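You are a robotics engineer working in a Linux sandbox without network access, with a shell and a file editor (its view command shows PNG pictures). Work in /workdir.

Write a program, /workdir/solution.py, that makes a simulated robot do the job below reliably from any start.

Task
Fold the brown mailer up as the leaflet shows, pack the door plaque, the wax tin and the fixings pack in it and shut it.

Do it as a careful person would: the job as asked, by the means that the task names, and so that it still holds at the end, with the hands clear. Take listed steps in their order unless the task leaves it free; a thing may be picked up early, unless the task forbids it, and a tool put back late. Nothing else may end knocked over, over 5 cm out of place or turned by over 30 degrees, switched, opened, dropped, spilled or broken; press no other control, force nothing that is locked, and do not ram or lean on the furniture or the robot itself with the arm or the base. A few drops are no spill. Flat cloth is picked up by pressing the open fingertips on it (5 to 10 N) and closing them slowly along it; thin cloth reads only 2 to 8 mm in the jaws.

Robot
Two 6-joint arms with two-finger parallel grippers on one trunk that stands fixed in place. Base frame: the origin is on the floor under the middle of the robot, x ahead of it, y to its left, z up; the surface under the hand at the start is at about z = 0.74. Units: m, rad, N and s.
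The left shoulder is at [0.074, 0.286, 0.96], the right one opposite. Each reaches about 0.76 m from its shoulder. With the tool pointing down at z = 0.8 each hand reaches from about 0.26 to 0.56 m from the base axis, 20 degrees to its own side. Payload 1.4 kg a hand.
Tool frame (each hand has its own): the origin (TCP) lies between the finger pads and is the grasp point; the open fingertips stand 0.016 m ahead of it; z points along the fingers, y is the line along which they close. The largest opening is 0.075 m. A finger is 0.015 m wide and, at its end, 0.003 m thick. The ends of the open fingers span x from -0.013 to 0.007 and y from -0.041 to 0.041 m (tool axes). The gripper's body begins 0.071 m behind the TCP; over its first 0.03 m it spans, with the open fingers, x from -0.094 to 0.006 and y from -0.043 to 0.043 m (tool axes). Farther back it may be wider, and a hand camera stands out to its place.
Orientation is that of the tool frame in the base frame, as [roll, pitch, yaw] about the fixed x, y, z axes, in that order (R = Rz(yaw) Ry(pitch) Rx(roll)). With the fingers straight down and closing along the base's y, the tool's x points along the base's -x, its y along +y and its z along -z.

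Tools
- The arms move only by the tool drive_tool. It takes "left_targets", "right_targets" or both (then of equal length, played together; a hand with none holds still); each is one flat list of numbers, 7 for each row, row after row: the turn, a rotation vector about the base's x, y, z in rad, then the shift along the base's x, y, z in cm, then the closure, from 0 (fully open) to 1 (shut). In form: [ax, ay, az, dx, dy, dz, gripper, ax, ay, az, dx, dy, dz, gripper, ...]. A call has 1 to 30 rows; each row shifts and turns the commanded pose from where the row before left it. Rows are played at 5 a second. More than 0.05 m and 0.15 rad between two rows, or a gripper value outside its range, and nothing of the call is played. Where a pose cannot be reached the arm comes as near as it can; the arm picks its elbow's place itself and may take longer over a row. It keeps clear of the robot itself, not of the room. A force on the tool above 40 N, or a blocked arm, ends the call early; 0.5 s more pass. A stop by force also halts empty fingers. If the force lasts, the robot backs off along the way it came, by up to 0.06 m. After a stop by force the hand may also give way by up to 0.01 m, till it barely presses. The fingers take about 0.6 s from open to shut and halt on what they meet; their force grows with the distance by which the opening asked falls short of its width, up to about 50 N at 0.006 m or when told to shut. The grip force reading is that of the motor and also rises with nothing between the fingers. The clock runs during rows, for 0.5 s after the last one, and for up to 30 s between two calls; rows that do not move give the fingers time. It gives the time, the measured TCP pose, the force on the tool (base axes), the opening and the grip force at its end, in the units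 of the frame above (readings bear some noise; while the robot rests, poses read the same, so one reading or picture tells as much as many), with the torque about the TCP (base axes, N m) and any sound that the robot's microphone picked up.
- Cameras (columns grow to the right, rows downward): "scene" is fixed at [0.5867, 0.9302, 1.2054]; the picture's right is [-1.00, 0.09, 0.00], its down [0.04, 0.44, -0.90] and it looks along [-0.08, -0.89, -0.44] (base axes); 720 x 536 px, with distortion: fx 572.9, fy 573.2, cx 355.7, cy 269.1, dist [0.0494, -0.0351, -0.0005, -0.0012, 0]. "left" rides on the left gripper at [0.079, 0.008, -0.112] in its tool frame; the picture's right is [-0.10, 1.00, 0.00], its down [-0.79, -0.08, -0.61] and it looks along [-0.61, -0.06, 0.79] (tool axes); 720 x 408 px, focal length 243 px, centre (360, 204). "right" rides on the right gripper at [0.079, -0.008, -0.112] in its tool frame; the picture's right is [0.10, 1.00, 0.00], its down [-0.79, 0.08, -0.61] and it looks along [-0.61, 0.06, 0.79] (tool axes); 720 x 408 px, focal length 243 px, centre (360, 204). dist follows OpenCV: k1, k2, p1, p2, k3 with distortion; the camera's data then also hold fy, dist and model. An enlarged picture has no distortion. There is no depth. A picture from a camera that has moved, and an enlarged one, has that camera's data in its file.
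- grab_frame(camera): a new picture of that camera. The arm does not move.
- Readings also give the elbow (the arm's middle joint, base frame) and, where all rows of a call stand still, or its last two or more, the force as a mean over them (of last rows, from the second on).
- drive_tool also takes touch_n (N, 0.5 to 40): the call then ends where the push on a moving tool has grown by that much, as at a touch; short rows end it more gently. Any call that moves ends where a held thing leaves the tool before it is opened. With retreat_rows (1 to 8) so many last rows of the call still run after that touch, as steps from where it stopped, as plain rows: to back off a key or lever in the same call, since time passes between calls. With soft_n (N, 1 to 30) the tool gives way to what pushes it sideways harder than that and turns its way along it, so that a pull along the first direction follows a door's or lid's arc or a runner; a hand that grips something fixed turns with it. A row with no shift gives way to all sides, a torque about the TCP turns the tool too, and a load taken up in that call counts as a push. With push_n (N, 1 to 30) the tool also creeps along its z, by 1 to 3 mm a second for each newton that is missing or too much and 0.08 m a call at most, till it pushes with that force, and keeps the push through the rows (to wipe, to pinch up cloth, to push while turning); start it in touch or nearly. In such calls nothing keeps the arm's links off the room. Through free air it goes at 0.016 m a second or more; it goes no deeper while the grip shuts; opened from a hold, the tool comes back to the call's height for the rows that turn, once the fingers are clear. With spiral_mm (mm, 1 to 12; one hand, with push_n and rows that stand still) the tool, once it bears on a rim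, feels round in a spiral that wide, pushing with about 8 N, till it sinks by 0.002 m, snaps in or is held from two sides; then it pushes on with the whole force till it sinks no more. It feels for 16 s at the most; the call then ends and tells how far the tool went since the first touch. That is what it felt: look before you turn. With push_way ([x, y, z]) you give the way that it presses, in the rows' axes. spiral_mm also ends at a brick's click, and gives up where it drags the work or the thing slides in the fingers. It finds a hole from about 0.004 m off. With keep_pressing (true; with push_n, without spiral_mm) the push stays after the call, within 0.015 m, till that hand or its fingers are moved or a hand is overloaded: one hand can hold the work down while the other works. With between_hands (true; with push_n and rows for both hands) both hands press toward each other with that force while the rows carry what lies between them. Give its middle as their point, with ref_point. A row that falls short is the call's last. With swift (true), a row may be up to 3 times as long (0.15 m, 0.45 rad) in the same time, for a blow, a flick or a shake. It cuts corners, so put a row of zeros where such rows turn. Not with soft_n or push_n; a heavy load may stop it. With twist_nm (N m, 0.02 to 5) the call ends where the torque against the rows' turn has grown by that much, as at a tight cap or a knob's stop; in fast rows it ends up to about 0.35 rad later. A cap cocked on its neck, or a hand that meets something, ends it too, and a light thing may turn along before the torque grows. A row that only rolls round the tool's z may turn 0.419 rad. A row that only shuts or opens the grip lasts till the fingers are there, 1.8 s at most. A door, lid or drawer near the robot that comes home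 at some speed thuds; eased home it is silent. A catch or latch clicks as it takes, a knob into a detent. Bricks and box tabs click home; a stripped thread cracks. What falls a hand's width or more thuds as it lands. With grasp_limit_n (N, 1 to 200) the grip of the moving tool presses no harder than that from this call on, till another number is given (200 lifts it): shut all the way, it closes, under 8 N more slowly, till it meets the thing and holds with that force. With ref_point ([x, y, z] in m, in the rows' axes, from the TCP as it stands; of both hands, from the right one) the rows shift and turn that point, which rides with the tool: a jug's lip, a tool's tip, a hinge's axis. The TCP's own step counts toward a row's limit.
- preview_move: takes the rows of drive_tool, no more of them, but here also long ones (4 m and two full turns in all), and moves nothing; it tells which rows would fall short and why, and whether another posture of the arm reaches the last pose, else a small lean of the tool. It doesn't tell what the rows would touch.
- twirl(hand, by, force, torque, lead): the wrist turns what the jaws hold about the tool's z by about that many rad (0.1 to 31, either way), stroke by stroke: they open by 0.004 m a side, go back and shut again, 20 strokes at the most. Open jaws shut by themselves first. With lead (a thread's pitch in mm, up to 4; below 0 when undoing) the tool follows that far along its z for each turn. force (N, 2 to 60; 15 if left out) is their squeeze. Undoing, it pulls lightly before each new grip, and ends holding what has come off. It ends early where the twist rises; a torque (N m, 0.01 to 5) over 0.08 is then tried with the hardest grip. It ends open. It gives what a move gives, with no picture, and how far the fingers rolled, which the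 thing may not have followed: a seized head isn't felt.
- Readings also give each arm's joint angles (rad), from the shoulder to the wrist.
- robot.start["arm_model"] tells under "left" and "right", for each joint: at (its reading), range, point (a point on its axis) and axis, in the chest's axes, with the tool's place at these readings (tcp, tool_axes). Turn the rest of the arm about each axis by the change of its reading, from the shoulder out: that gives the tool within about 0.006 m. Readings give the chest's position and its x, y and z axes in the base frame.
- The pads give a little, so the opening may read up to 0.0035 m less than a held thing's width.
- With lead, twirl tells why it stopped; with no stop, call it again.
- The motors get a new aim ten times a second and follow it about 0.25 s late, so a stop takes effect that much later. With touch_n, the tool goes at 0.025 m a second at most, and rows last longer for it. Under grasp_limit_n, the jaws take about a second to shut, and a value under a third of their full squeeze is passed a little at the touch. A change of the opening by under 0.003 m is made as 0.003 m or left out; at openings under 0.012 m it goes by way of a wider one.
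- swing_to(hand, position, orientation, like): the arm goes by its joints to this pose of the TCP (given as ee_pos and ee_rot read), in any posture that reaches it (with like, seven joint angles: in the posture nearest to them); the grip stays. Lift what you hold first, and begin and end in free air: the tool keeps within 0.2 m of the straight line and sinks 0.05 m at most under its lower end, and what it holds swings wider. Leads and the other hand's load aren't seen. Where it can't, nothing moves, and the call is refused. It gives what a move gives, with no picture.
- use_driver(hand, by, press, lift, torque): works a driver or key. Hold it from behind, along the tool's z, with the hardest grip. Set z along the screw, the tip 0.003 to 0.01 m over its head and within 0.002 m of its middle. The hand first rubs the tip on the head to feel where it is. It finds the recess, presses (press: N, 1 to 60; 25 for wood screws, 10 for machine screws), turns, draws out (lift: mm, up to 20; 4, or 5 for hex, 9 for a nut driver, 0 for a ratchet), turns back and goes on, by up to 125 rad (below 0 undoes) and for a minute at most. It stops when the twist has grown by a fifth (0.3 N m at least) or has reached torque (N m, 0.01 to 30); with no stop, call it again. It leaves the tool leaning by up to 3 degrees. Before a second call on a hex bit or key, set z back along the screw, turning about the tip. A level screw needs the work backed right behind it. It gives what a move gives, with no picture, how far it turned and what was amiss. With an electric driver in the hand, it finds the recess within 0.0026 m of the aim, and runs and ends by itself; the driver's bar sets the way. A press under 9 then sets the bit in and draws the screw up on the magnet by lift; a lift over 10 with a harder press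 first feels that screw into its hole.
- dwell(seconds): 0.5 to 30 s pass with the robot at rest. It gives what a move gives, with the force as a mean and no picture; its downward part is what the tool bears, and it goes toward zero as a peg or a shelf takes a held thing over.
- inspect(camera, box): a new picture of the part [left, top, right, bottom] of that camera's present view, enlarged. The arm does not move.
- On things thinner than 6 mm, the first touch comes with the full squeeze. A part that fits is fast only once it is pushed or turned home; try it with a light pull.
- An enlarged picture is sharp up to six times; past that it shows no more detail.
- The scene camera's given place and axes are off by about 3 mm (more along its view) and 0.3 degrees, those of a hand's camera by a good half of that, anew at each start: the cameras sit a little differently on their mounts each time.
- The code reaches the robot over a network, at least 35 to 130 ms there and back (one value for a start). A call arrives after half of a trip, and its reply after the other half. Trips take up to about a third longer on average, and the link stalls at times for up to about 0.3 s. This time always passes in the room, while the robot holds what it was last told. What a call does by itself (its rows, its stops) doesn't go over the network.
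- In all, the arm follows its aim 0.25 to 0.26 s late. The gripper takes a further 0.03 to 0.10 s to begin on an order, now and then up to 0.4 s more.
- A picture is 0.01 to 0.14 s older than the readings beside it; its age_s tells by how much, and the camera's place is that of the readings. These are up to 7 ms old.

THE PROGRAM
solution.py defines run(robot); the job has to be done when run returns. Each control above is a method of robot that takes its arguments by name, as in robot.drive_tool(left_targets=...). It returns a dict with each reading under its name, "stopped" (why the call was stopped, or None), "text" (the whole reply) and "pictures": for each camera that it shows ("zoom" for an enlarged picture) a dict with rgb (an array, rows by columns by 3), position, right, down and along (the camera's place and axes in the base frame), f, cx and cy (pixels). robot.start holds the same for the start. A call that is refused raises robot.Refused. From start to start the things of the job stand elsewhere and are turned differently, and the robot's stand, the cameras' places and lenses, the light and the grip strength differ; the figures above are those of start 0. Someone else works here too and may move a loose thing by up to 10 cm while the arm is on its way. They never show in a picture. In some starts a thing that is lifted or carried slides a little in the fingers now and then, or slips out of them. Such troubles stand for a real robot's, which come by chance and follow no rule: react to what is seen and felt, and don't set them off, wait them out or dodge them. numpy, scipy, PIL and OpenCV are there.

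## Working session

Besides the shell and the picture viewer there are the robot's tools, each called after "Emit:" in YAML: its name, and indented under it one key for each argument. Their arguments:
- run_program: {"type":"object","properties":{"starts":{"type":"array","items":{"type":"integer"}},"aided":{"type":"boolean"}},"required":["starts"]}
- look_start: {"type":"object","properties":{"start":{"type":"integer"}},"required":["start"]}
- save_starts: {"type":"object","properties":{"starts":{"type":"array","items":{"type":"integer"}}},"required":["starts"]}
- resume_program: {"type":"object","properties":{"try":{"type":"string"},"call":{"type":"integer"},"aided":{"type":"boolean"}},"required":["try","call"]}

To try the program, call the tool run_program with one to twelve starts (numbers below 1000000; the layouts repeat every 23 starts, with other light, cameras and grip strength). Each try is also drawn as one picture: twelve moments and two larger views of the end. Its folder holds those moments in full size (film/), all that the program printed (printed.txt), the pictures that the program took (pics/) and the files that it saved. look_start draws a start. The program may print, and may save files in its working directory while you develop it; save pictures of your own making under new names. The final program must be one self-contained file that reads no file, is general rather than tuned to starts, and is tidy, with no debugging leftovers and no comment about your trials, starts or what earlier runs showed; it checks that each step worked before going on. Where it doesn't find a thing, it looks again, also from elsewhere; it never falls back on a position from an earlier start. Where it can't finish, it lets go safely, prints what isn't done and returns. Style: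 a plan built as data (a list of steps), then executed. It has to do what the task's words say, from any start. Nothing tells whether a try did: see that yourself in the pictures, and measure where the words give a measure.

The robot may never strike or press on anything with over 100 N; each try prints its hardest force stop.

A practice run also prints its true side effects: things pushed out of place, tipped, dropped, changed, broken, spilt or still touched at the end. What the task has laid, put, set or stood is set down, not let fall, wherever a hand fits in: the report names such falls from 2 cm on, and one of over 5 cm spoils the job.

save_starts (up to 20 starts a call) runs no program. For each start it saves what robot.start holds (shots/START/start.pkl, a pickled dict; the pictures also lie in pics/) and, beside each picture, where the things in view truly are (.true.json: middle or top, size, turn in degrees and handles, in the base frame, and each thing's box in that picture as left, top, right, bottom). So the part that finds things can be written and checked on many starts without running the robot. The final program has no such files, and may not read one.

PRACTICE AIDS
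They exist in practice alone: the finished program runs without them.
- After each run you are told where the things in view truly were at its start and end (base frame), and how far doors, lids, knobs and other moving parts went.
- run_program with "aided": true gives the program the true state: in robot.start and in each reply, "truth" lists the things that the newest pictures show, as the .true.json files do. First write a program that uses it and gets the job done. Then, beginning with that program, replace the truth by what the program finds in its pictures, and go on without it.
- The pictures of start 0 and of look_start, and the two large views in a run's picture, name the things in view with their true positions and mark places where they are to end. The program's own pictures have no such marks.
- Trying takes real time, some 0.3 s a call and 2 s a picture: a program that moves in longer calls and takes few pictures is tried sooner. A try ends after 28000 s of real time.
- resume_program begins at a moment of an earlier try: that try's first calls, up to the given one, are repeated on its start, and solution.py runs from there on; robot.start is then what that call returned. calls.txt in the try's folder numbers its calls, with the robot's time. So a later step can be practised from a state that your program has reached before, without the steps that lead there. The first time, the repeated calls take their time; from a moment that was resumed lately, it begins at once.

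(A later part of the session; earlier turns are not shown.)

```bash
cd /workdir && ls && ls dev && wc -l dev/*.py && cat b.sh last.sh
```

```text
E6.pkl
O6.pkl
S.pkl
__pycache__
an1.py
an10.py
an2.py
an3.py
an4.py
an5.py
an6.py
an7.py
an8.py
an9.py
b.sh
dev
geo.py
last.sh
mk.sh
o1.py
pics
rect.py
runs
shots
solution.py
start0
v
aid.py
base.py
cal0.py
core.py
core_old.py
dbg.py
e1.py
e2.py
e3.py
e4.py
e5.py
e6.py
e7.py
e8.py
geom.py
kin.py
model.py
off.py
off2.py
steps.py
vis0.py
vis1.py
x.py
   35 dev/aid.py
   66 dev/base.py
   39 dev/cal0.py
  351 dev/core.py
  285 dev/core_old.py
   64 dev/dbg.py
   15 dev/e1.py
   21 dev/e2.py
   28 dev/e3.py
   14 dev/e4.py
   17 dev/e5.py
   14 dev/e6.py
   13 dev/e7.py
   35 dev/e8.py
   35 dev/geom.py
   26 dev/kin.py
   85 dev/model.py
   89 dev/off.py
   15 dev/off2.py
  236 dev/steps.py
   20 dev/vis0.py
   13 dev/vis1.py
    3 dev/x.py
 1519 total
#!/bin/bash
cd /workdir; cat dev/core.py dev/model.py dev/steps.py dev/dbg.py dev/vis1.py dev/cal0.py dev/aid.py ${1:-dev/x.py} > solution.py; python3 -m py_compile solution.py
#!/bin/bash
# prints newest log and builds contact sheet v/a.jpg of the z*.jpg pictures
cd /workdir; D=${3:-$(ls -dt runs/*/ | head -1)}; echo $D; cat $D/log.txt; tail -n 1 $D/printed.txt | cut -c1-300
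python3 - $D ${1:-4} ${2:-400} <<'P'
import sys,glob,cv2,numpy as np
fs=sorted(glob.glob(sys.argv[1]+'/z*.jpg'));n=int(sys.argv[2]);w=int(sys.argv[3]);h=w*3//4
def fit(i):
    s=min(w/i.shape[1],h/i.shape[0]);i=cv2.resize(i,None,fx=s,fy=s,interpolation=cv2.INTER_AREA);o=np.zeros((h,w,3),'u1');o[:i.shape[0],:i.shape[1]]=i[:h,:w];return (255*(o/255)**.8).astype('u1')
I=[fit(cv2.imread(f)) for f in fs]
if I:
    I+=[I[0]*0]*(-len(I)%n);cv2.imwrite('/workdir/v/a.jpg',np.vstack([np.hstack(I[i:i+n]) for i in range(0,len(I),n)]))
P
```

```bash
cd /workdir && cat dev/core.py
```

```text
import cv2
import numpy as np
from scipy.optimize import least_squares
from scipy.spatial.distance import cdist
from scipy.spatial.transform import Rotation

HANDS = ("left", "right")
TABLE = 0.74
UP = np.array([0.0, 0.0, 1.0])
OPEN = 0.075
TIP = np.array([-0.002, 0.0, 0.016])
STIFFNESS = np.array([80.0, 80.0, 80.0, 10.0, 10.0, 10.0])
FRICTION = np.array([0.0035, 0.009, 0.008, 0.013, 0.015, 0.013])
FRICTION_PER_NM = np.array([0.0, 0.0013, 0.001, 0.0, 0.0, 0.0])
FLEX = np.array([0.0, 0.0005, 0.001, 0.007, 0.007, 0.0])
LEVERS = np.array([0.55, 0.55, 0.45, 0.27, 0.21, 0.1])
HAND_BALLS = ([(x, y, -92, 15) for x in (-80, -55, -30, -5) for y in (-28, 0, 28)] +
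              [(-42, 0, -h, 30) for h in (125, 155, 190)] + [(x, 0, -139, 8) for x in (5, 25, 45, 65)] + [(90, 0, -139, 18)])
# What the arms keep clear of: the middle, axes and half sizes of the table, the robot's stand and the leaflet's side.
FURNITURE = [(np.array([0.4, 0, TABLE - 0.5]), np.eye(3), np.array([1, 1, 0.515])),
             (np.array([0.0, 0, 0.83]), np.eye(3), np.array([0.161, 0.6, 0.033])),
             (np.array([0.9, 0.3, 0.9]), np.eye(3), np.array([0.2, 0.4, 0.3]))]


class Trouble(Exception):
    """A step could not be done."""


def turn(vector):
    angle = np.sqrt(vector[0] ** 2 + vector[1] ** 2 + vector[2] ** 2)
    if angle < 1e-12:
        return np.eye(3)
    x, y, z = vector[0] / angle, vector[1] / angle, vector[2] / angle
    k = np.array([[0, -z, y], [z, 0, -x], [-y, x, 0]])
    return np.eye(3) + np.sin(angle) * k + (1 - np.cos(angle)) * k @ k


def turn_of(matrix):
    return Rotation.from_matrix(matrix).as_rotvec()


def unit(vector):
    vector = np.asarray(vector, float)
    return vector / np.linalg.norm(vector)


def cross(a, b):
    return np.stack([a[..., 1] * b[..., 2] - a[..., 2] * b[..., 1],
                     a[..., 2] * b[..., 0] - a[..., 0] * b[..., 2],
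                     a[..., 0] * b[..., 1] - a[..., 1] * b[..., 0]], -1)


def frame(z, x):
    """Tool axes with the fingers along z and the camera's side toward x."""
    z = unit(z)
    x = unit(np.asarray(x, float) - z * (z @ x))
    return np.column_stack([x, cross(z, x), z])


def camera_of(picture):
    axes = np.column_stack([picture["right"], picture["down"], picture["along"]])
    return np.array(picture["position"], float), Rotation.from_matrix(axes).as_matrix()


class Arm:
    """One arm: its kinematics as read, the correction to where it truly is, and its command."""

    PRIOR = np.array([.01, .015, .015, .08, .06, .06] + [.02] * 3 + [.008] * 3 + [.0018] * 3 + [.003] * 3)

    def __init__(self, hand, start):
        self.hand = hand
        model, used = start["arm_model"][hand], [0, 1, 3, 4, 5, 6]
        chest, axes = np.array(start["chest position"]), np.array(start["chest axes"], float).T
        self.q0 = np.array(model["at"])[used]
        self.low, self.high = np.array(model["range"])[used].T
        self.points = np.array(model["point"])[used] @ axes.T + chest
        self.axes = np.array([unit(axes @ a) for a in np.array(model["axis"])[used]])
        self.skews = cross(np.eye(3), self.axes[:, None])
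        self.p0 = axes @ model["tcp"] + chest
        self.r0 = Rotation.from_matrix(axes @ np.array(model["tool_axes"]).T).as_matrix()
        self.error = np.zeros(18)
        self.read(start)
        self.command = (self.read_p, self.read_r)
        self.aim, self.lean, self.force = self.q.copy(), np.zeros(6), np.zeros(6)
        self.trim, self.drift, self.haste = np.zeros(6), np.zeros(6), 2.0
        self.grip = 0.0
        place, axes = camera_of(start["pictures"][hand])
        self.mount = (self.read_r.T @ (place - self.read_p), self.read_r.T @ axes)

    def read(self, reply):
        self.read_p = np.array(reply[self.hand + "_ee_pos"])
        self.read_r = Rotation.from_euler("xyz", reply[self.hand + "_ee_rot"]).as_matrix()
        self.q = np.array(reply[self.hand + "_joint angles"])[[0, 1, 3, 4, 5, 6]]
        self.gap = reply[self.hand + "_finger_gap"]
        self.felt = np.array(reply[self.hand + "_force"])

    def chain(self, q):
        """TCP, tool axes, and each joint's point and axis, as the motors tell them; q may be a stack."""
        angle = (q - self.q0)[..., None, None]
        turns = np.eye(3) + np.sin(angle) * self.skews + (1 - np.cos(angle)) * (self.skews @ self.skews)
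        r, t = np.eye(3), np.zeros(3)
        points, axes = np.zeros((2, *q.shape, 3))
        for i in range(6):
            axes[..., i, :], points[..., i, :] = r @ self.axes[i], r @ self.points[i] + t
            r = r @ turns[..., i, :, :]
            t = points[..., i, :] - r @ self.points[i]
        return r @ self.p0 + t, r @ self.r0, points, axes

    def balls(self, q, gap):
        """Centres and radii of balls that wrap the hand and the arm, for a stack of joint readings."""
        p, r, points, axes = self.chain(q + self.error[:6])
        hand = np.array([(x, side * (gap * 500 + min(h / 6, 12)), -h, min(3 + h / 5, 9)) for side in (-1, 1)
                         for h in (3, 12, 25, 40, 55, 70) for x in np.linspace(0, 1 - h * 0.85 - (h > 60) * 22, 1 + h // 14)] + HAND_BALLS) / 1000
        wrist = p + r @ (TIP + [-0.042, 0, -0.183])
        back = cross(axes[:, 4], axes[:, 3])
        knuckle = wrist + back * np.sign((back * (points[:, 3] - wrist)).sum(1))[:, None] * 0.07
        links = [(wrist + axes[:, 4] * 0.066, knuckle, 3), (knuckle, points[:, 2] + UP * 0.03, 7), (points[:, 2], points[:, 1], 5)]
        centres = [p[:, None] + (hand[:, :3] + TIP) @ r.transpose(0, 2, 1)]
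        centres += [np.linspace(a, b, count, axis=1) for a, b, count in links]
        return np.hstack(centres) + self.error[6:9], np.r_[hand[:, 3], np.full(15, 0.037)]

    def weight(self, q):
        """The torque that the arm's own weight puts on each joint."""
        p, r, points, axes = self.chain(q)
        centres = np.array([points[1], (points[1] + points[2]) / 2, (points[2] + points[3]) / 2,
                            points[4], points[4], p + r @ [-0.04, 0, -0.12]])
        masses = np.array([0, 1.2, 1.0, 0.45, 0, 1.0])
        levers = np.cumsum((masses[:, None] * centres)[::-1], 0)[::-1]
        levers -= np.cumsum(masses[::-1])[::-1, None] * points
        return (cross(levers, -9.8 * UP) * axes).sum(1)

    def pose(self, q=None, error=None, sag=None):
        """Where the fingertips truly are and how they lie, with the joints' points and axes."""
        q = self.q if q is None else q
        error = self.error if error is None else error
        sag = FLEX * self.weight(q) if sag is None else sag
        p, r, points, axes = self.chain(q + error[:6] + sag)
        tilt, foot = turn(error[9:12]), self.points[0]
        tip = foot + error[6:9] + tilt @ (p + r @ TIP - foot)
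        return tip, tilt @ r, foot + error[6:9] + (points - foot) @ tilt.T, axes @ tilt.T

    def camera(self, q=None, error=None, sag=None):
        error = self.error if error is None else error
        tip, r = self.pose(q, error, sag)[:2]
        return tip + r @ (self.mount[0] + error[12:15] - TIP), r @ turn(error[15:18]) @ self.mount[1]

    def solve(self, tip, r, q, rounds=25):
        """Joint readings that put the fingertips at this pose, and by how much they miss it."""
        scale = np.array([1, 1, 1, 0.1, 0.1, 0.1])
        low, high = self.low + 0.04, self.high - 0.04
        q = np.clip(q, low, high)
        for _ in range(rounds):
            at, axes_now, points, axes = self.pose(q)
            miss = np.r_[tip - at, turn_of(r @ axes_now.T)] * scale
            if miss @ miss < 1e-8:
                break
            jac = np.vstack([cross(axes, at - points).T, axes.T]) * scale[:, None]
            pull = jac.T @ miss
            jac[:, ((q <= low) & (pull < 0)) | ((q >= high) & (pull > 0))] = 0
            step = np.linalg.solve(jac.T @ jac + 2e-5 * np.eye(6), jac.T @ miss)
            q = np.clip(q + step * min(1, 0.4 / (np.abs(step).max() + 1e-9)), low, high)
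            if np.abs(step).max() < 2e-4:
                break
        return q, float(np.linalg.norm(miss))

    def reach(self, tip, r):
        """Like solve, but from the arm's usual posture, whatever it is in now."""
        way = tip - self.points[0]
        swing = np.arctan2(way[1], way[0]) * self.axes[0][2]
        best = None
        for roll in (0.0, 1.5, -1.5):
            found = self.solve(tip, r, np.array([swing, 0.5, 1.6, 0.7, 1.57, roll]), 40)
            best = found if best is None or found[1] < best[1] else best
            if best[1] < 1e-3:
                break
        return best

    def band(self, q):
        return FRICTION + FRICTION_PER_NM * np.abs(self.weight(q))

    def order(self, q, force):
        """The pose to command so that the joints come to q against their friction and push with force."""
        moved = q - self.aim
        self.drift = np.clip(self.drift + moved / 0.003, -1, 1)
        self.lean = self.lean + np.clip(self.drift - self.lean, -self.haste, self.haste)
        self.aim, self.force = q, force
        tip, _, points, axes = self.pose(q)
        push = (cross(axes, tip - points) @ force[:3] + axes @ force[3:]) / STIFFNESS
        aim = q + self.lean * self.band(q) + push + self.trim
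        return self.chain(np.clip(aim, self.low + 0.005, self.high - 0.005))[:2]


class Way:
    """A waypoint of the fingertips; what is left out stays as it was."""

    def __init__(self, tip=None, axes=None, grip=None, force=None, step=0.012):
        self.tip, self.axes, self.grip, self.force, self.step = tip, axes, grip, force, step


class Body:
    """Both arms, moved along paths of their fingertips."""

    def __init__(self, robot):
        self.robot = robot
        self.arms = {hand: Arm(hand, robot.start) for hand in HANDS}
        self.obstacles = []

    def take(self, reply):
        for arm in self.arms.values():
            arm.read(reply)
        self.reply = reply

    def play(self, tracks, **options):
        """Drive the hands through their lists of (joints, grip, force), side by side."""
        count = max(len(track) for track in tracks.values())
        rows = {hand: [] for hand in tracks}
        for i in range(count):
            moves, parts = {}, 1
            for hand, track in tracks.items():
                arm = self.arms[hand]
                q, arm.grip, force = track[min(i, len(track) - 1)]
                p, r = arm.order(q, force)
                spin, shift = turn_of(r @ arm.command[1].T), p - arm.command[0]
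                arm.command = (p, r)
                moves[hand] = np.r_[spin, shift * 100]
                parts = max(parts, int(np.linalg.norm(spin) / 0.148) + 1, int(np.linalg.norm(shift) / 0.049) + 1)
            for hand, move in moves.items():
                rows[hand] += [[*map(float, move / parts), float(self.arms[hand].grip)]] * parts
        total = len(rows[hand])
        for first in range(0, total, 30):
            targets = {hand + "_targets": sum(rows[hand][first:first + 30], []) for hand in rows}
            self.take(self.robot.drive_tool(**targets, **options))
            if self.reply["stopped"]:
                raise Trouble("the move was stopped: " + self.reply["stopped"])
            if "out of reach" in self.reply["text"]:
                raise Trouble("a pose was out of reach")

    def trace(self, hand, ways, counts=None):
        """Joint targets along straight lines between waypoints."""
        arm = self.arms[hand]
        q, grip, force = arm.aim, arm.grip, arm.force
        tip, r = arm.pose(q)[:2]
        legs = []
        for k, way in enumerate(ways):
            to_tip = tip if way.tip is None else np.asarray(way.tip, float)
            to_r = r if way.axes is None else way.axes
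            to_grip = grip if way.grip is None else way.grip
            to_force = force if way.force is None else np.r_[way.force, 0, 0, 0][:6]
            spin = turn_of(to_r @ r.T)
            count = max(1, int(np.ceil(max(np.linalg.norm(to_tip - tip) / way.step, abs(to_grip - grip) / 0.34,
                                           np.linalg.norm(spin) / min(0.12, 9 * way.step)) - 1e-3)))
            count = max(count, counts[k]) if counts else count
            leg = []
            for t in np.arange(1, count + 1) / count:
                q, miss = arm.solve(tip + (to_tip - tip) * t, turn(spin * t) @ r, q)
                self.worst = max(getattr(self, "worst", 0), miss)
                leg.append((q, grip + (to_grip - grip) * t, force + (to_force - force) * t))
            legs.append(leg)
            tip, r, grip, force = to_tip, to_r, to_grip, to_force
        return legs

    def move(self, options=None, **paths):
        """Move one hand or both along waypoints; both reach their k-th waypoint together."""
        counts = None
        if len(paths) > 1:
            longest = max(len(ways) for ways in paths.values())
            paths = {hand: list(ways) + [Way()] * (longest - len(ways)) for hand, ways in paths.items()}
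            counts = np.max([[len(leg) for leg in self.trace(*item)] for item in paths.items()], 0).tolist()
        self.play({hand: sum(self.trace(hand, ways, counts), []) for hand, ways in paths.items()}, **(options or {}))

    def clearance(self, hand, q, gap):
        """How near the arm comes to anything, for a stack of joint readings."""
        centres, radii = self.arms[hand].balls(q, gap)
        other = self.arms[HANDS[hand == "left"]]
        places, sizes = other.balls(other.aim[None], other.gap)
        near = (cdist(centres.reshape(-1, 3), places[0]) - sizes).min(1).reshape(len(q), -1)
        for middle, axes, half in FURNITURE + self.obstacles:
            out = np.abs((centres[:, :-2] - middle) @ axes) - half
            near[:, :-2] = np.minimum(near[:, :-2], np.linalg.norm(np.maximum(out, 0), axis=2) + np.minimum(out.max(2), 0))
        return (near - radii).min(1)

    def route(self, hand, goal, gap):
        """Joint targets through free air to goal, found by growing a tree from either end."""
        arm, random = self.arms[hand], np.random.default_rng(0)
        ends = np.array([arm.aim, goal])
        room = self.clearance(hand, ends, gap) - 0.004

        def line(a, b):
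            return np.linspace(a, b, int(np.abs(b - a) @ LEVERS / 0.015) + 2)[1:]

        def free(q, margin):
            need = np.minimum(margin, (room + 0.08 * (np.abs(q[:, None] - ends) @ LEVERS)).min(1))
            return np.cumprod(self.clearance(hand, q, gap) >= need).sum()

        def grow(tree, toward, margin):
            path = min(tree, key=lambda path: np.abs(path[-1] - toward) @ LEVERS)
            steps = line(path[-1], toward)
            count = free(steps, margin)
            if count:
                tree.append(path + [steps[count - 1]])
            return count == len(steps)

        trees = [[ends[0]]], [[ends[1]]]
        for attempt in range(900):
            margin, side = np.interp(attempt, [150, 700], [0.025, 0.008]), attempt % 2
            if attempt:
                centre = ends[side] + (ends[1 - side] - ends[side]) * random.uniform() ** 2
                stray = random.normal(size=6) * [1, 1.3, 1.3, 1.5, 1, 1.2] * random.uniform(0.1, 0.55)
                grow(trees[side], np.clip(centre + stray, arm.low + 0.1, [*arm.high[:2] - 0.1, 2.4, *arm.high[3:] - 0.1]), margin)
            if grow(trees[1 - side], trees[side][-1][-1], margin):
                break
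        else:
            raise Trouble(f"the {hand} hand finds no free way")
        corners = trees[0][-1] + trees[1][-1][-2::-1]
        path = np.vstack([corners[0]] + [line(a, b) for a, b in zip(corners, corners[1:])])
        for _ in range(80 if attempt else 0):
            i, k = np.sort(random.choice(len(path), 2, replace=False))
            cut = line(path[i], path[k])
            if len(cut) < k - i and free(cut, margin) == len(cut):
                path = np.vstack([path[:i + 1], cut, path[k + 1:]])
        pace = np.clip(self.clearance(hand, path, gap)[1:], 0.012, 0.04)
        balls = arm.balls(path, gap)[0]
        rows = np.r_[0, np.cumsum(np.linalg.norm(np.diff(balls, axis=0), axis=2).max(1) / pace + 1e-6)]
        times = np.linspace(0, rows[-1], int(rows[-1]) + 2)[1:]
        return np.column_stack([np.interp(times, rows, joint) for joint in path.T])

    def fly(self, hand, tip, r, grip=1):
        arm = self.arms[hand]
        goal, miss = arm.reach(tip, r)
        self.worst = max(getattr(self, "worst", 0), miss)
        path = self.route(hand, goal, OPEN * (1 - min(grip, arm.grip)))
        self.play({hand: [(q, grip, np.zeros(6)) for q in path]})

    def settle(self, *hands, within=0.001):
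        """Nudge the joints that friction has left short of their aim."""
        for _ in range(3):
            tracks = {}
            for hand in hands:
                arm = self.arms[hand]
                if np.linalg.norm(arm.pose()[0] - arm.pose(arm.aim)[0]) > within:
                    short = arm.aim - arm.q
                    far = np.abs(short) > np.array([0.0015, 0.0015, 0.0015, 0.003, 0.003, 0.006])
                    same = np.sign(short) == np.sign(arm.lean)
                    arm.trim = np.clip(arm.trim + np.where(far & same, short, 0), -0.03, 0.03)
                    arm.drift = np.where(far, np.sign(short), arm.lean)
                    tracks[hand] = [(arm.aim, arm.grip, arm.force)]
            if not tracks:
                break
            self.play(tracks)
        for hand in hands:
            self.arms[hand].trim = np.zeros(6)
```

```bash
cd /workdir && cat dev/model.py dev/steps.py
```

```text
# The blank in millimetres: u along its length, v toward the lid, w up from the middle of the card.
# Each panel has its parent, the direction in which it leaves its crease, the crease's place and its outline.
def mirrored(half):
    return half + [(-u, v) for u, v in reversed(half) if u]


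PANELS = {
    "base": (None, None, 0, mirrored([(108.4, -66.4), (108.4, 66.4)])),
    "front": ("base", (0, -1), 66.4, mirrored([(0, -128.5), (6, -130.3), (10, -134.5), (11, -139.5),
                                               (104.9, -139.5), (104.9, -66.4)])),
    "back": ("base", (0, 1), 66.4, mirrored([(104.9, 66.4), (104.9, 139.5)])),
    "lid": ("back", (0, 1), 139.5, mirrored([(97, 139.5), (97, 269)])),
    "tuck": ("lid", (0, 1), 269, mirrored([(92.5, 269), (92.5, 316), (90, 326), (83, 333), (73, 336)])),
}
EAR = [(104.9, 69.5), (163, 69.5), (167.5, 74), (167.5, 122), (142, 135), (104.9, 137.5)]
WING = [(97, 141), (110, 144), (120, 149), (131, 158), (140, 168), (151, 181), (161.5, 197), (161.5, 240), (97, 263)]
INNER = [(188.2, -64), (259.5, -61), (259.5, -47), (263, -45), (263, -26), (259.5, -24),
         (259.5, 24), (263, 26), (263, 45), (259.5, 47), (259.5, 61), (188.2, 64)]
SIDES = {"right": 1, "left": -1}
for side, sign in SIDES.items():
    for name, parent, crease, outline in (
            ("front ear", "front", 104.9, [(u, -v) for u, v in reversed(EAR)]),
            ("back ear", "back", 104.9, EAR),
            ("wing", "lid", 97, WING),
            ("outer", "base", 108.4, [(108.4, -68), (181.3, -68), (181.3, 68), (108.4, 68)]),
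            ("top", side + " outer", 181.3, [(181.3, -64), (188.2, -64), (188.2, 64), (181.3, 64)]),
            ("inner", side + " top", 188.2, INNER)):
        PANELS[f"{side} {name}"] = (parent, (sign, 0), crease, [(sign * u, v) for u, v in outline[::sign]])
HALF_CARD = 1.5


class Mailer:
    """The mailer's place on the table and the angles of its creases, in degrees."""

    def __init__(self, centre, yaw, angles=None):
        self.centre, self.yaw = np.array([centre[0], centre[1], TABLE + HALF_CARD / 1000]), yaw
        self.angles = dict.fromkeys(PANELS, 0.0) if angles is None else angles
        self.axes = turn(UP * np.radians(yaw))
        self.frames = {}

    def bent(self, changes):
        return Mailer(self.centre, self.yaw, {**self.angles, **changes})

    def tipped(self, pivot, spin):
        """The mailer turned as a whole about a point of its base."""
        copy, pivot = self.bent({}), self.at(pivot)
        copy.axes, copy.centre = turn(spin) @ self.axes, pivot + turn(spin) @ (self.centre - pivot)
        return copy

    def frame(self, panel):
        """The turn and shift that take a point of the flat blank to where it is on this panel."""
        if panel not in self.frames:
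            parent, way, crease, _ = PANELS[panel]
            r, t = self.axes, self.centre
            if parent:
                r, t = self.frame(parent)
                fold = turn(np.array([way[1], -way[0], 0]) * np.radians(self.angles[panel]))
                pivot = np.array([way[0], way[1], 0]) * crease / 1000
                r, t = r @ fold, t + r @ (pivot - fold @ pivot)
            self.frames[panel] = r, t
        return self.frames[panel]

    def at(self, point, panel="base"):
        r, t = self.frame(panel)
        return np.asarray(point, float) @ r.T / 1000 + t

    def along(self, way, panel="base"):
        return self.frame(panel)[0] @ np.asarray(way, float)

    def tool(self, heading, dip, roll, panel="base"):
        """Fingers that point along heading (from u toward v) and dip, rolled from having the camera beneath them."""
        heading, dip, roll = np.radians([heading, dip, roll])
        level = np.array([np.cos(heading), np.sin(heading), 0])
        z, x = level * np.cos(dip) - UP * np.sin(dip), -level * np.sin(dip) - UP * np.cos(dip)
        return self.frame(panel)[0] @ turn(z * roll) @ frame(z, x)

    def slabs(self):
        """Each panel as a thin block: its middle, axes and half sizes."""
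        blocks = []
        for panel, (_, _, _, outline) in PANELS.items():
            low, high = np.min(outline, 0), np.max(outline, 0)
            blocks.append((self.at([*(low + high) / 2, 0], panel), self.frame(panel)[0], np.r_[(high - low) / 2, HALF_CARD] / 1000))
        return blocks


HOME = {"left": np.array([0.30, 0.50, 0.97]), "right": np.array([0.32, -0.24, 0.97])}


def grip_for(gap):
    return float(np.clip(1 - gap / OPEN, 0, 1))


class Job:
    def __init__(self, robot):
        self.body = Body(robot)
        self.mailer = None

    def fly(self, hand, tip, axes, grip=1):
        self.body.obstacles = self.mailer.slabs()
        self.body.fly(hand, tip, axes, grip)

    def home(self, *hands):
        for hand in hands:
            out = unit((HOME[hand] - self.body.arms[hand].points[0]) * [1, 1, 0])
            self.fly(hand, HOME[hand], frame(0.2 * out - UP, -out))

    def press(self, hand, point, axes, force=14, grip=1, above=0.02):
        """Pin the card to the table."""
        body, tip = self.body, self.mailer.at([*point, HALF_CARD])
        self.fly(hand, tip + UP * above, axes, grip)
        body.settle(hand, within=0.002)
        body.move(**{hand: [Way(tip + UP * 0.001, step=0.007), Way(force=-UP * force / 3), Way(force=-UP * force)]})

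    def let_go(self, hand, way=(0, 0, 0.04)):
        arm = self.body.arms[hand]
        self.body.move(**{hand: [Way(force=np.zeros(3)), Way(arm.pose(arm.aim)[0] + way)]})

    def easy(self, hand, tip):
        """Tool axes that the arm takes at this place without strain: upright near by, leaning farther out."""
        out = (tip - self.body.arms[hand].points[0]) * [1, 1, 0]
        slant = np.interp(np.linalg.norm(out), [0.40, 0.48, 0.58, 0.66], [0, 0.25, 0.6, 0.95])
        return frame(unit(out) * np.sin(slant) - UP * np.cos(slant), -out - UP * 0.1)

    def drag(self, hand, point, places, force=12):
        """Press a fingertip on the card and draw it through these places."""
        tip = self.mailer.at([*point, HALF_CARD])
        self.press(hand, point, self.easy(hand, tip), force=force)
        ways = []
        for place in places:
            place = np.r_[place[:2], tip[2]]
            pull = (unit(place - tip) * 0.45 - UP) * force
            ways += [Way(force=pull)] * (not ways) + [Way(place, self.easy(hand, place), force=pull, step=0.016)]
            tip = place
        self.body.move(**{hand: ways + [Way(force=-UP * force)]})
        self.note("dragged", hand)
        self.let_go(hand, (0, 0, 0.025))

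    def shift(self, x, y):
        """Slide the flat blank without turning it; the card follows the finger only in part."""
        m = self.mailer
        way = np.r_[[x, y] - m.centre[:2], 0]
        way *= min(1.35, 0.17 / np.linalg.norm(way))
        point = np.array([-20, 30]) - (m.axes.T @ way)[:2] * 150
        self.drag("left", point, [m.at([*point, 0]) + way], force=12)

    def swivel(self, by):
        """Turn the flat blank by drawing its left wing round the point on which its weight lets it pivot."""
        m = self.mailer
        point, pivot = ((-108, 243) if by > 0 else (-145, 205)), m.at([90, -40, 0])
        arm = m.at([*point, 0]) - pivot
        by = np.clip(by * 1.35, -12, 22)
        self.drag("left", point, [pivot + turn(UP * np.radians(a)) @ arm for a in np.linspace(0, by, 4)[1:]], force=8)

    def lay_out(self, x, y, yaw):
        for _ in range(20):
            self.look()
            m = self.mailer
            by = yaw - m.yaw
            goal = np.array([np.interp(m.yaw, [-60, -35], [0.35, x + 0.01]), np.interp(m.yaw, [-60, -35], [0.29, y])]) if abs(by) > 3 else np.array([x, y])
            off = np.linalg.norm(goal - m.centre[:2])
            if off > (0.045 if abs(by) > 3 else 0.008):
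                self.shift(*goal)
            elif abs(by) > 3:
                self.swivel(by)
            else:
                return

    def prise(self, hand, panel, point, bends, squeeze=6.5, lift=1.0, tilt=0.1):
        """Bend flat card up by its free edge with the tip of an open finger, till a crease takes a set.

        bends gives for each crease on the way its angle where it is about to yield, and at the top.
        """
        body, m = self.body, self.mailer
        _, way, crease, _ = PANELS[next(iter(bends))]
        out, root = m.along([*way, 0]), m.at([*np.add(point, np.multiply(way, crease - np.dot(way, point))), 0])
        side = cross(out, UP)
        axes = frame(-UP - tilt * out, side * np.sign(side @ (body.arms[hand].points[0] - root)))
        across = axes[:, 1] * np.sign(axes[:, 1] @ out) * OPEN / 2

        def stance(part, effort=1.0, down=0.0):
            bent = m.bent({name: np.interp(part, [0, 1, 2], [0, *angles]) for name, angles in bends.items()})
            finger = bent.at([*point, -1.2], panel)
            chord = unit(finger - root)
            force = (cross(side, chord) * lift * min(part, 1) - chord * squeeze) * effort - UP * down
            return Way(finger - across, axes, force=np.r_[force, cross(across, force)],
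                       step=np.interp(part, [0.04, 0.2, 0.6], [0.003, 0.011, 0.03]) * np.linalg.norm(finger - root))

        first = stance(0)
        self.fly(hand, first.tip + out * 0.006 + UP * 0.016, axes, 0)
        body.settle(hand)
        body.move(**{hand: [Way(first.tip + out * 0.006, step=0.003), Way(force=-UP * 2), Way()]})
        self.note("down", hand)
        body.move(**{hand: [Way(first.tip, step=0.003)] + [stance(0, effort, 2.5) for effort in np.linspace(0, 1, int(squeeze / 2) + 2)] + [Way()]})
        self.note("in", hand)
        body.move(**{hand: [stance(0, down=1.2), stance(0)] + [stance(part) for part in (0.04, 0.2, 0.6, 1)]})
        self.note("yield", hand)
        body.move(**{hand: [stance(part) for part in (1.5, 2)]})
        self.note("up", hand)
        body.take(self.body.robot.dwell(seconds=4))
        self.note("held", hand)
        rest = stance(0.4, 0)
        body.move(**{hand: [stance(1), stance(0.6), rest, Way(rest.tip + out * 0.015), Way(rest.tip + out * 0.015 + UP * 0.06)]})
        self.note("free", hand)

    def raise_back(self):
        body, m = self.body, self.mailer
        self.press("right", (40, -25), m.tool(92, 36, -90), force=16)
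        self.note("hold", "right")
        self.prise("left", "tuck", (-40, 336), {"back": (10, 9), "lid": (13, 29), "tuck": (4, 6)})
        self.look()
        keep(self)

    def stand_back(self):
        body, m = self.body, self.mailer

        def axes(angle):
            return m.tool(np.interp(angle, [10, 85], [-10, -35]), 26, -90)

        start = m.angles["back"]
        if m.at([0, 305, 0], "tuck")[2] < TABLE + 0.016:
            raise Trouble("the lid lies flat")
        self.fly("left", m.at([-107, 305, -12], "tuck"), axes(start))
        body.move(left=[Way(m.at([-72, 305, -12], "tuck"))])
        self.mailer = m.bent({"lid": 30, "tuck": 2})
        body.move(left=[Way(m.bent({"lid": 22}).at([-72, 305, -5], "tuck"), force=UP)] +
                  self.arc("back", "tuck", (-72, 305, -5), (15, 30, 45, 60, 75, 90), axes, 0.3, step=0.016))
        self.note("up", "left")
        body.take(body.robot.dwell(seconds=3))
        self.mailer = m.bent({"lid": 14})
        ways = self.arc("back", "tuck", (-72, 305, -5), (85, 65, 42), axes, 0, step=0.02)
        body.move(left=ways + [Way(ways[-1].tip + m.along([-0.03, 0.02, 0]))])
        self.let_go("right")
        self.look()
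        self.note("free", "left")

    def overfold(self, hand, wall, point, axes, top, clear=8):
        """Push a standing wall well past upright and hold it there, so that it springs back to nearly upright."""
        body, start = self.body, self.mailer.angles[wall]
        angles = np.linspace(start + 8, top, int((top - start) / 15) + 1)
        body.move(**{hand: self.arc(wall, wall, point, [start + 2], axes, 0) + self.arc(wall, wall, point, angles, axes, 0.3, step=0.008)})
        body.settle(hand, within=0.002)
        self.note("top", hand)
        body.take(body.robot.dwell(seconds=8))
        self.note("held", "left", "right")
        shot(self, "top")
        body.move(**{hand: self.arc(wall, wall, point, np.linspace(top - 10, 0.6 * top - clear, 4), axes, 0)})

    def fold_back(self):
        body, m = self.body, self.mailer

        def axes(angle):
            return m.tool(-70, np.interp(angle, [60, 135], [32, 65]), -80)

        self.press("right", (40, -48), m.tool(92, 33, -90), force=18)
        start, point = m.angles["back"], (0, 130, -4)
        first = m.bent({"back": start - 8}).at(point, "back")
        self.fly("left", first + m.along([-0.03, 0.11, 0.05]), axes(start))
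        body.move(left=[Way(first + m.along([-0.01, 0.04, 0.01]), step=0.02), Way(first)])
        self.note("behind", "left")
        self.overfold("left", "back", point, axes, 133)
        self.let_go("left", m.along([-0.01, 0.05, 0.04]))
        self.let_go("right", m.along([0, -0.03, 0.04]))
        self.look()
        self.note("free", "left")

    def crease_front(self, top=38):
        """Pin the front wall and swing the rest of the box up by its tuck, so that the front crease takes a set."""
        body, m = self.body, self.mailer

        def stance(angle, height=314, pull=1.0):
            reared = m.tipped((0, -66.4, 0), m.along([np.radians(angle), 0, 0]))
            axes = reared.axes @ m.axes.T @ turn(m.along([np.radians(m.angles["back"] + m.angles["lid"] - 90), 0, 0])) @ m.tool(0, 48, 0)
            return Way(reared.at([-5, height, 0], "tuck"), axes, force=reared.along(UP) * pull * np.interp(angle, [0, 14], [0, 2.8]))

        self.press("right", (40, -85), m.tool(92, 36, -90), force=14)
        first = stance(0, 360)
        self.fly("left", first.tip, first.axes, 0.2)
        body.move(left=[stance(0), Way(grip=1)], options={"grasp_limit_n": 20})
        self.note("grasp", "left", "right")
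        body.move(left=[stance(angle) for angle in np.linspace(0, top, 5)[1:]])
        body.take(body.robot.dwell(seconds=4))
        self.note("reared", "left", "right")
        shot(self, "reared", (0, 0, 100), 0.5)
        body.move(left=[stance(angle, pull=0.3) for angle in np.linspace(top, 0, 5)[1:]] + [Way(grip=0.4), stance(0, 365)])
        self.let_go("right", m.along([0, -0.05, 0.04]))
        self.look()
        self.note("free", "left", "right")

    def stand_front(self):
        body, m, point = self.body, self.mailer, (55, -122, -4)

        def axes(angle):
            return m.tool(95, np.interp(angle, [60, 138], [29, 48]), 90)

        if m.angles["front"] < 10:
            raise Trouble("the front wall lies flat")
        self.press("left", (-40, 8), m.tool(15, 82, 15), force=22, above=0.03)
        self.note("hold", "left")
        under = m.at([55, -122, -7], "front")
        self.fly("right", under + m.along([0, -0.03, 0.006]), axes(0))
        body.move(right=[Way(under)])
        self.note("under", "right")
        self.overfold("right", "front", point, axes, 136)
        self.let_go("right", m.along([0, -0.05, 0.03]))
        self.let_go("left", m.along([-0.02, -0.01, 0.1]))
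        self.look()
        self.note("free", "right")

    def arc(self, hinge, panel, point, angles, axes, moment, step=0.012):
        """Waypoints that keep the fingertips on a point of a panel while a crease folds through these angles."""
        parent, way, crease, _ = PANELS[hinge]
        ways = []
        for k, angle in enumerate(angles):
            m = self.mailer.bent({hinge: angle})
            tip = m.at(point, panel)
            swing = cross(m.along([way[1], -way[0], 0], parent), tip - m.at([way[0] * crease, way[1] * crease, 0], parent))
            ways.append(Way(tip, axes(angle) if callable(axes) else axes, force=swing * moment / (swing @ swing), step=step))
            ways[-1].fold = {hinge: angle}
        return ways
```

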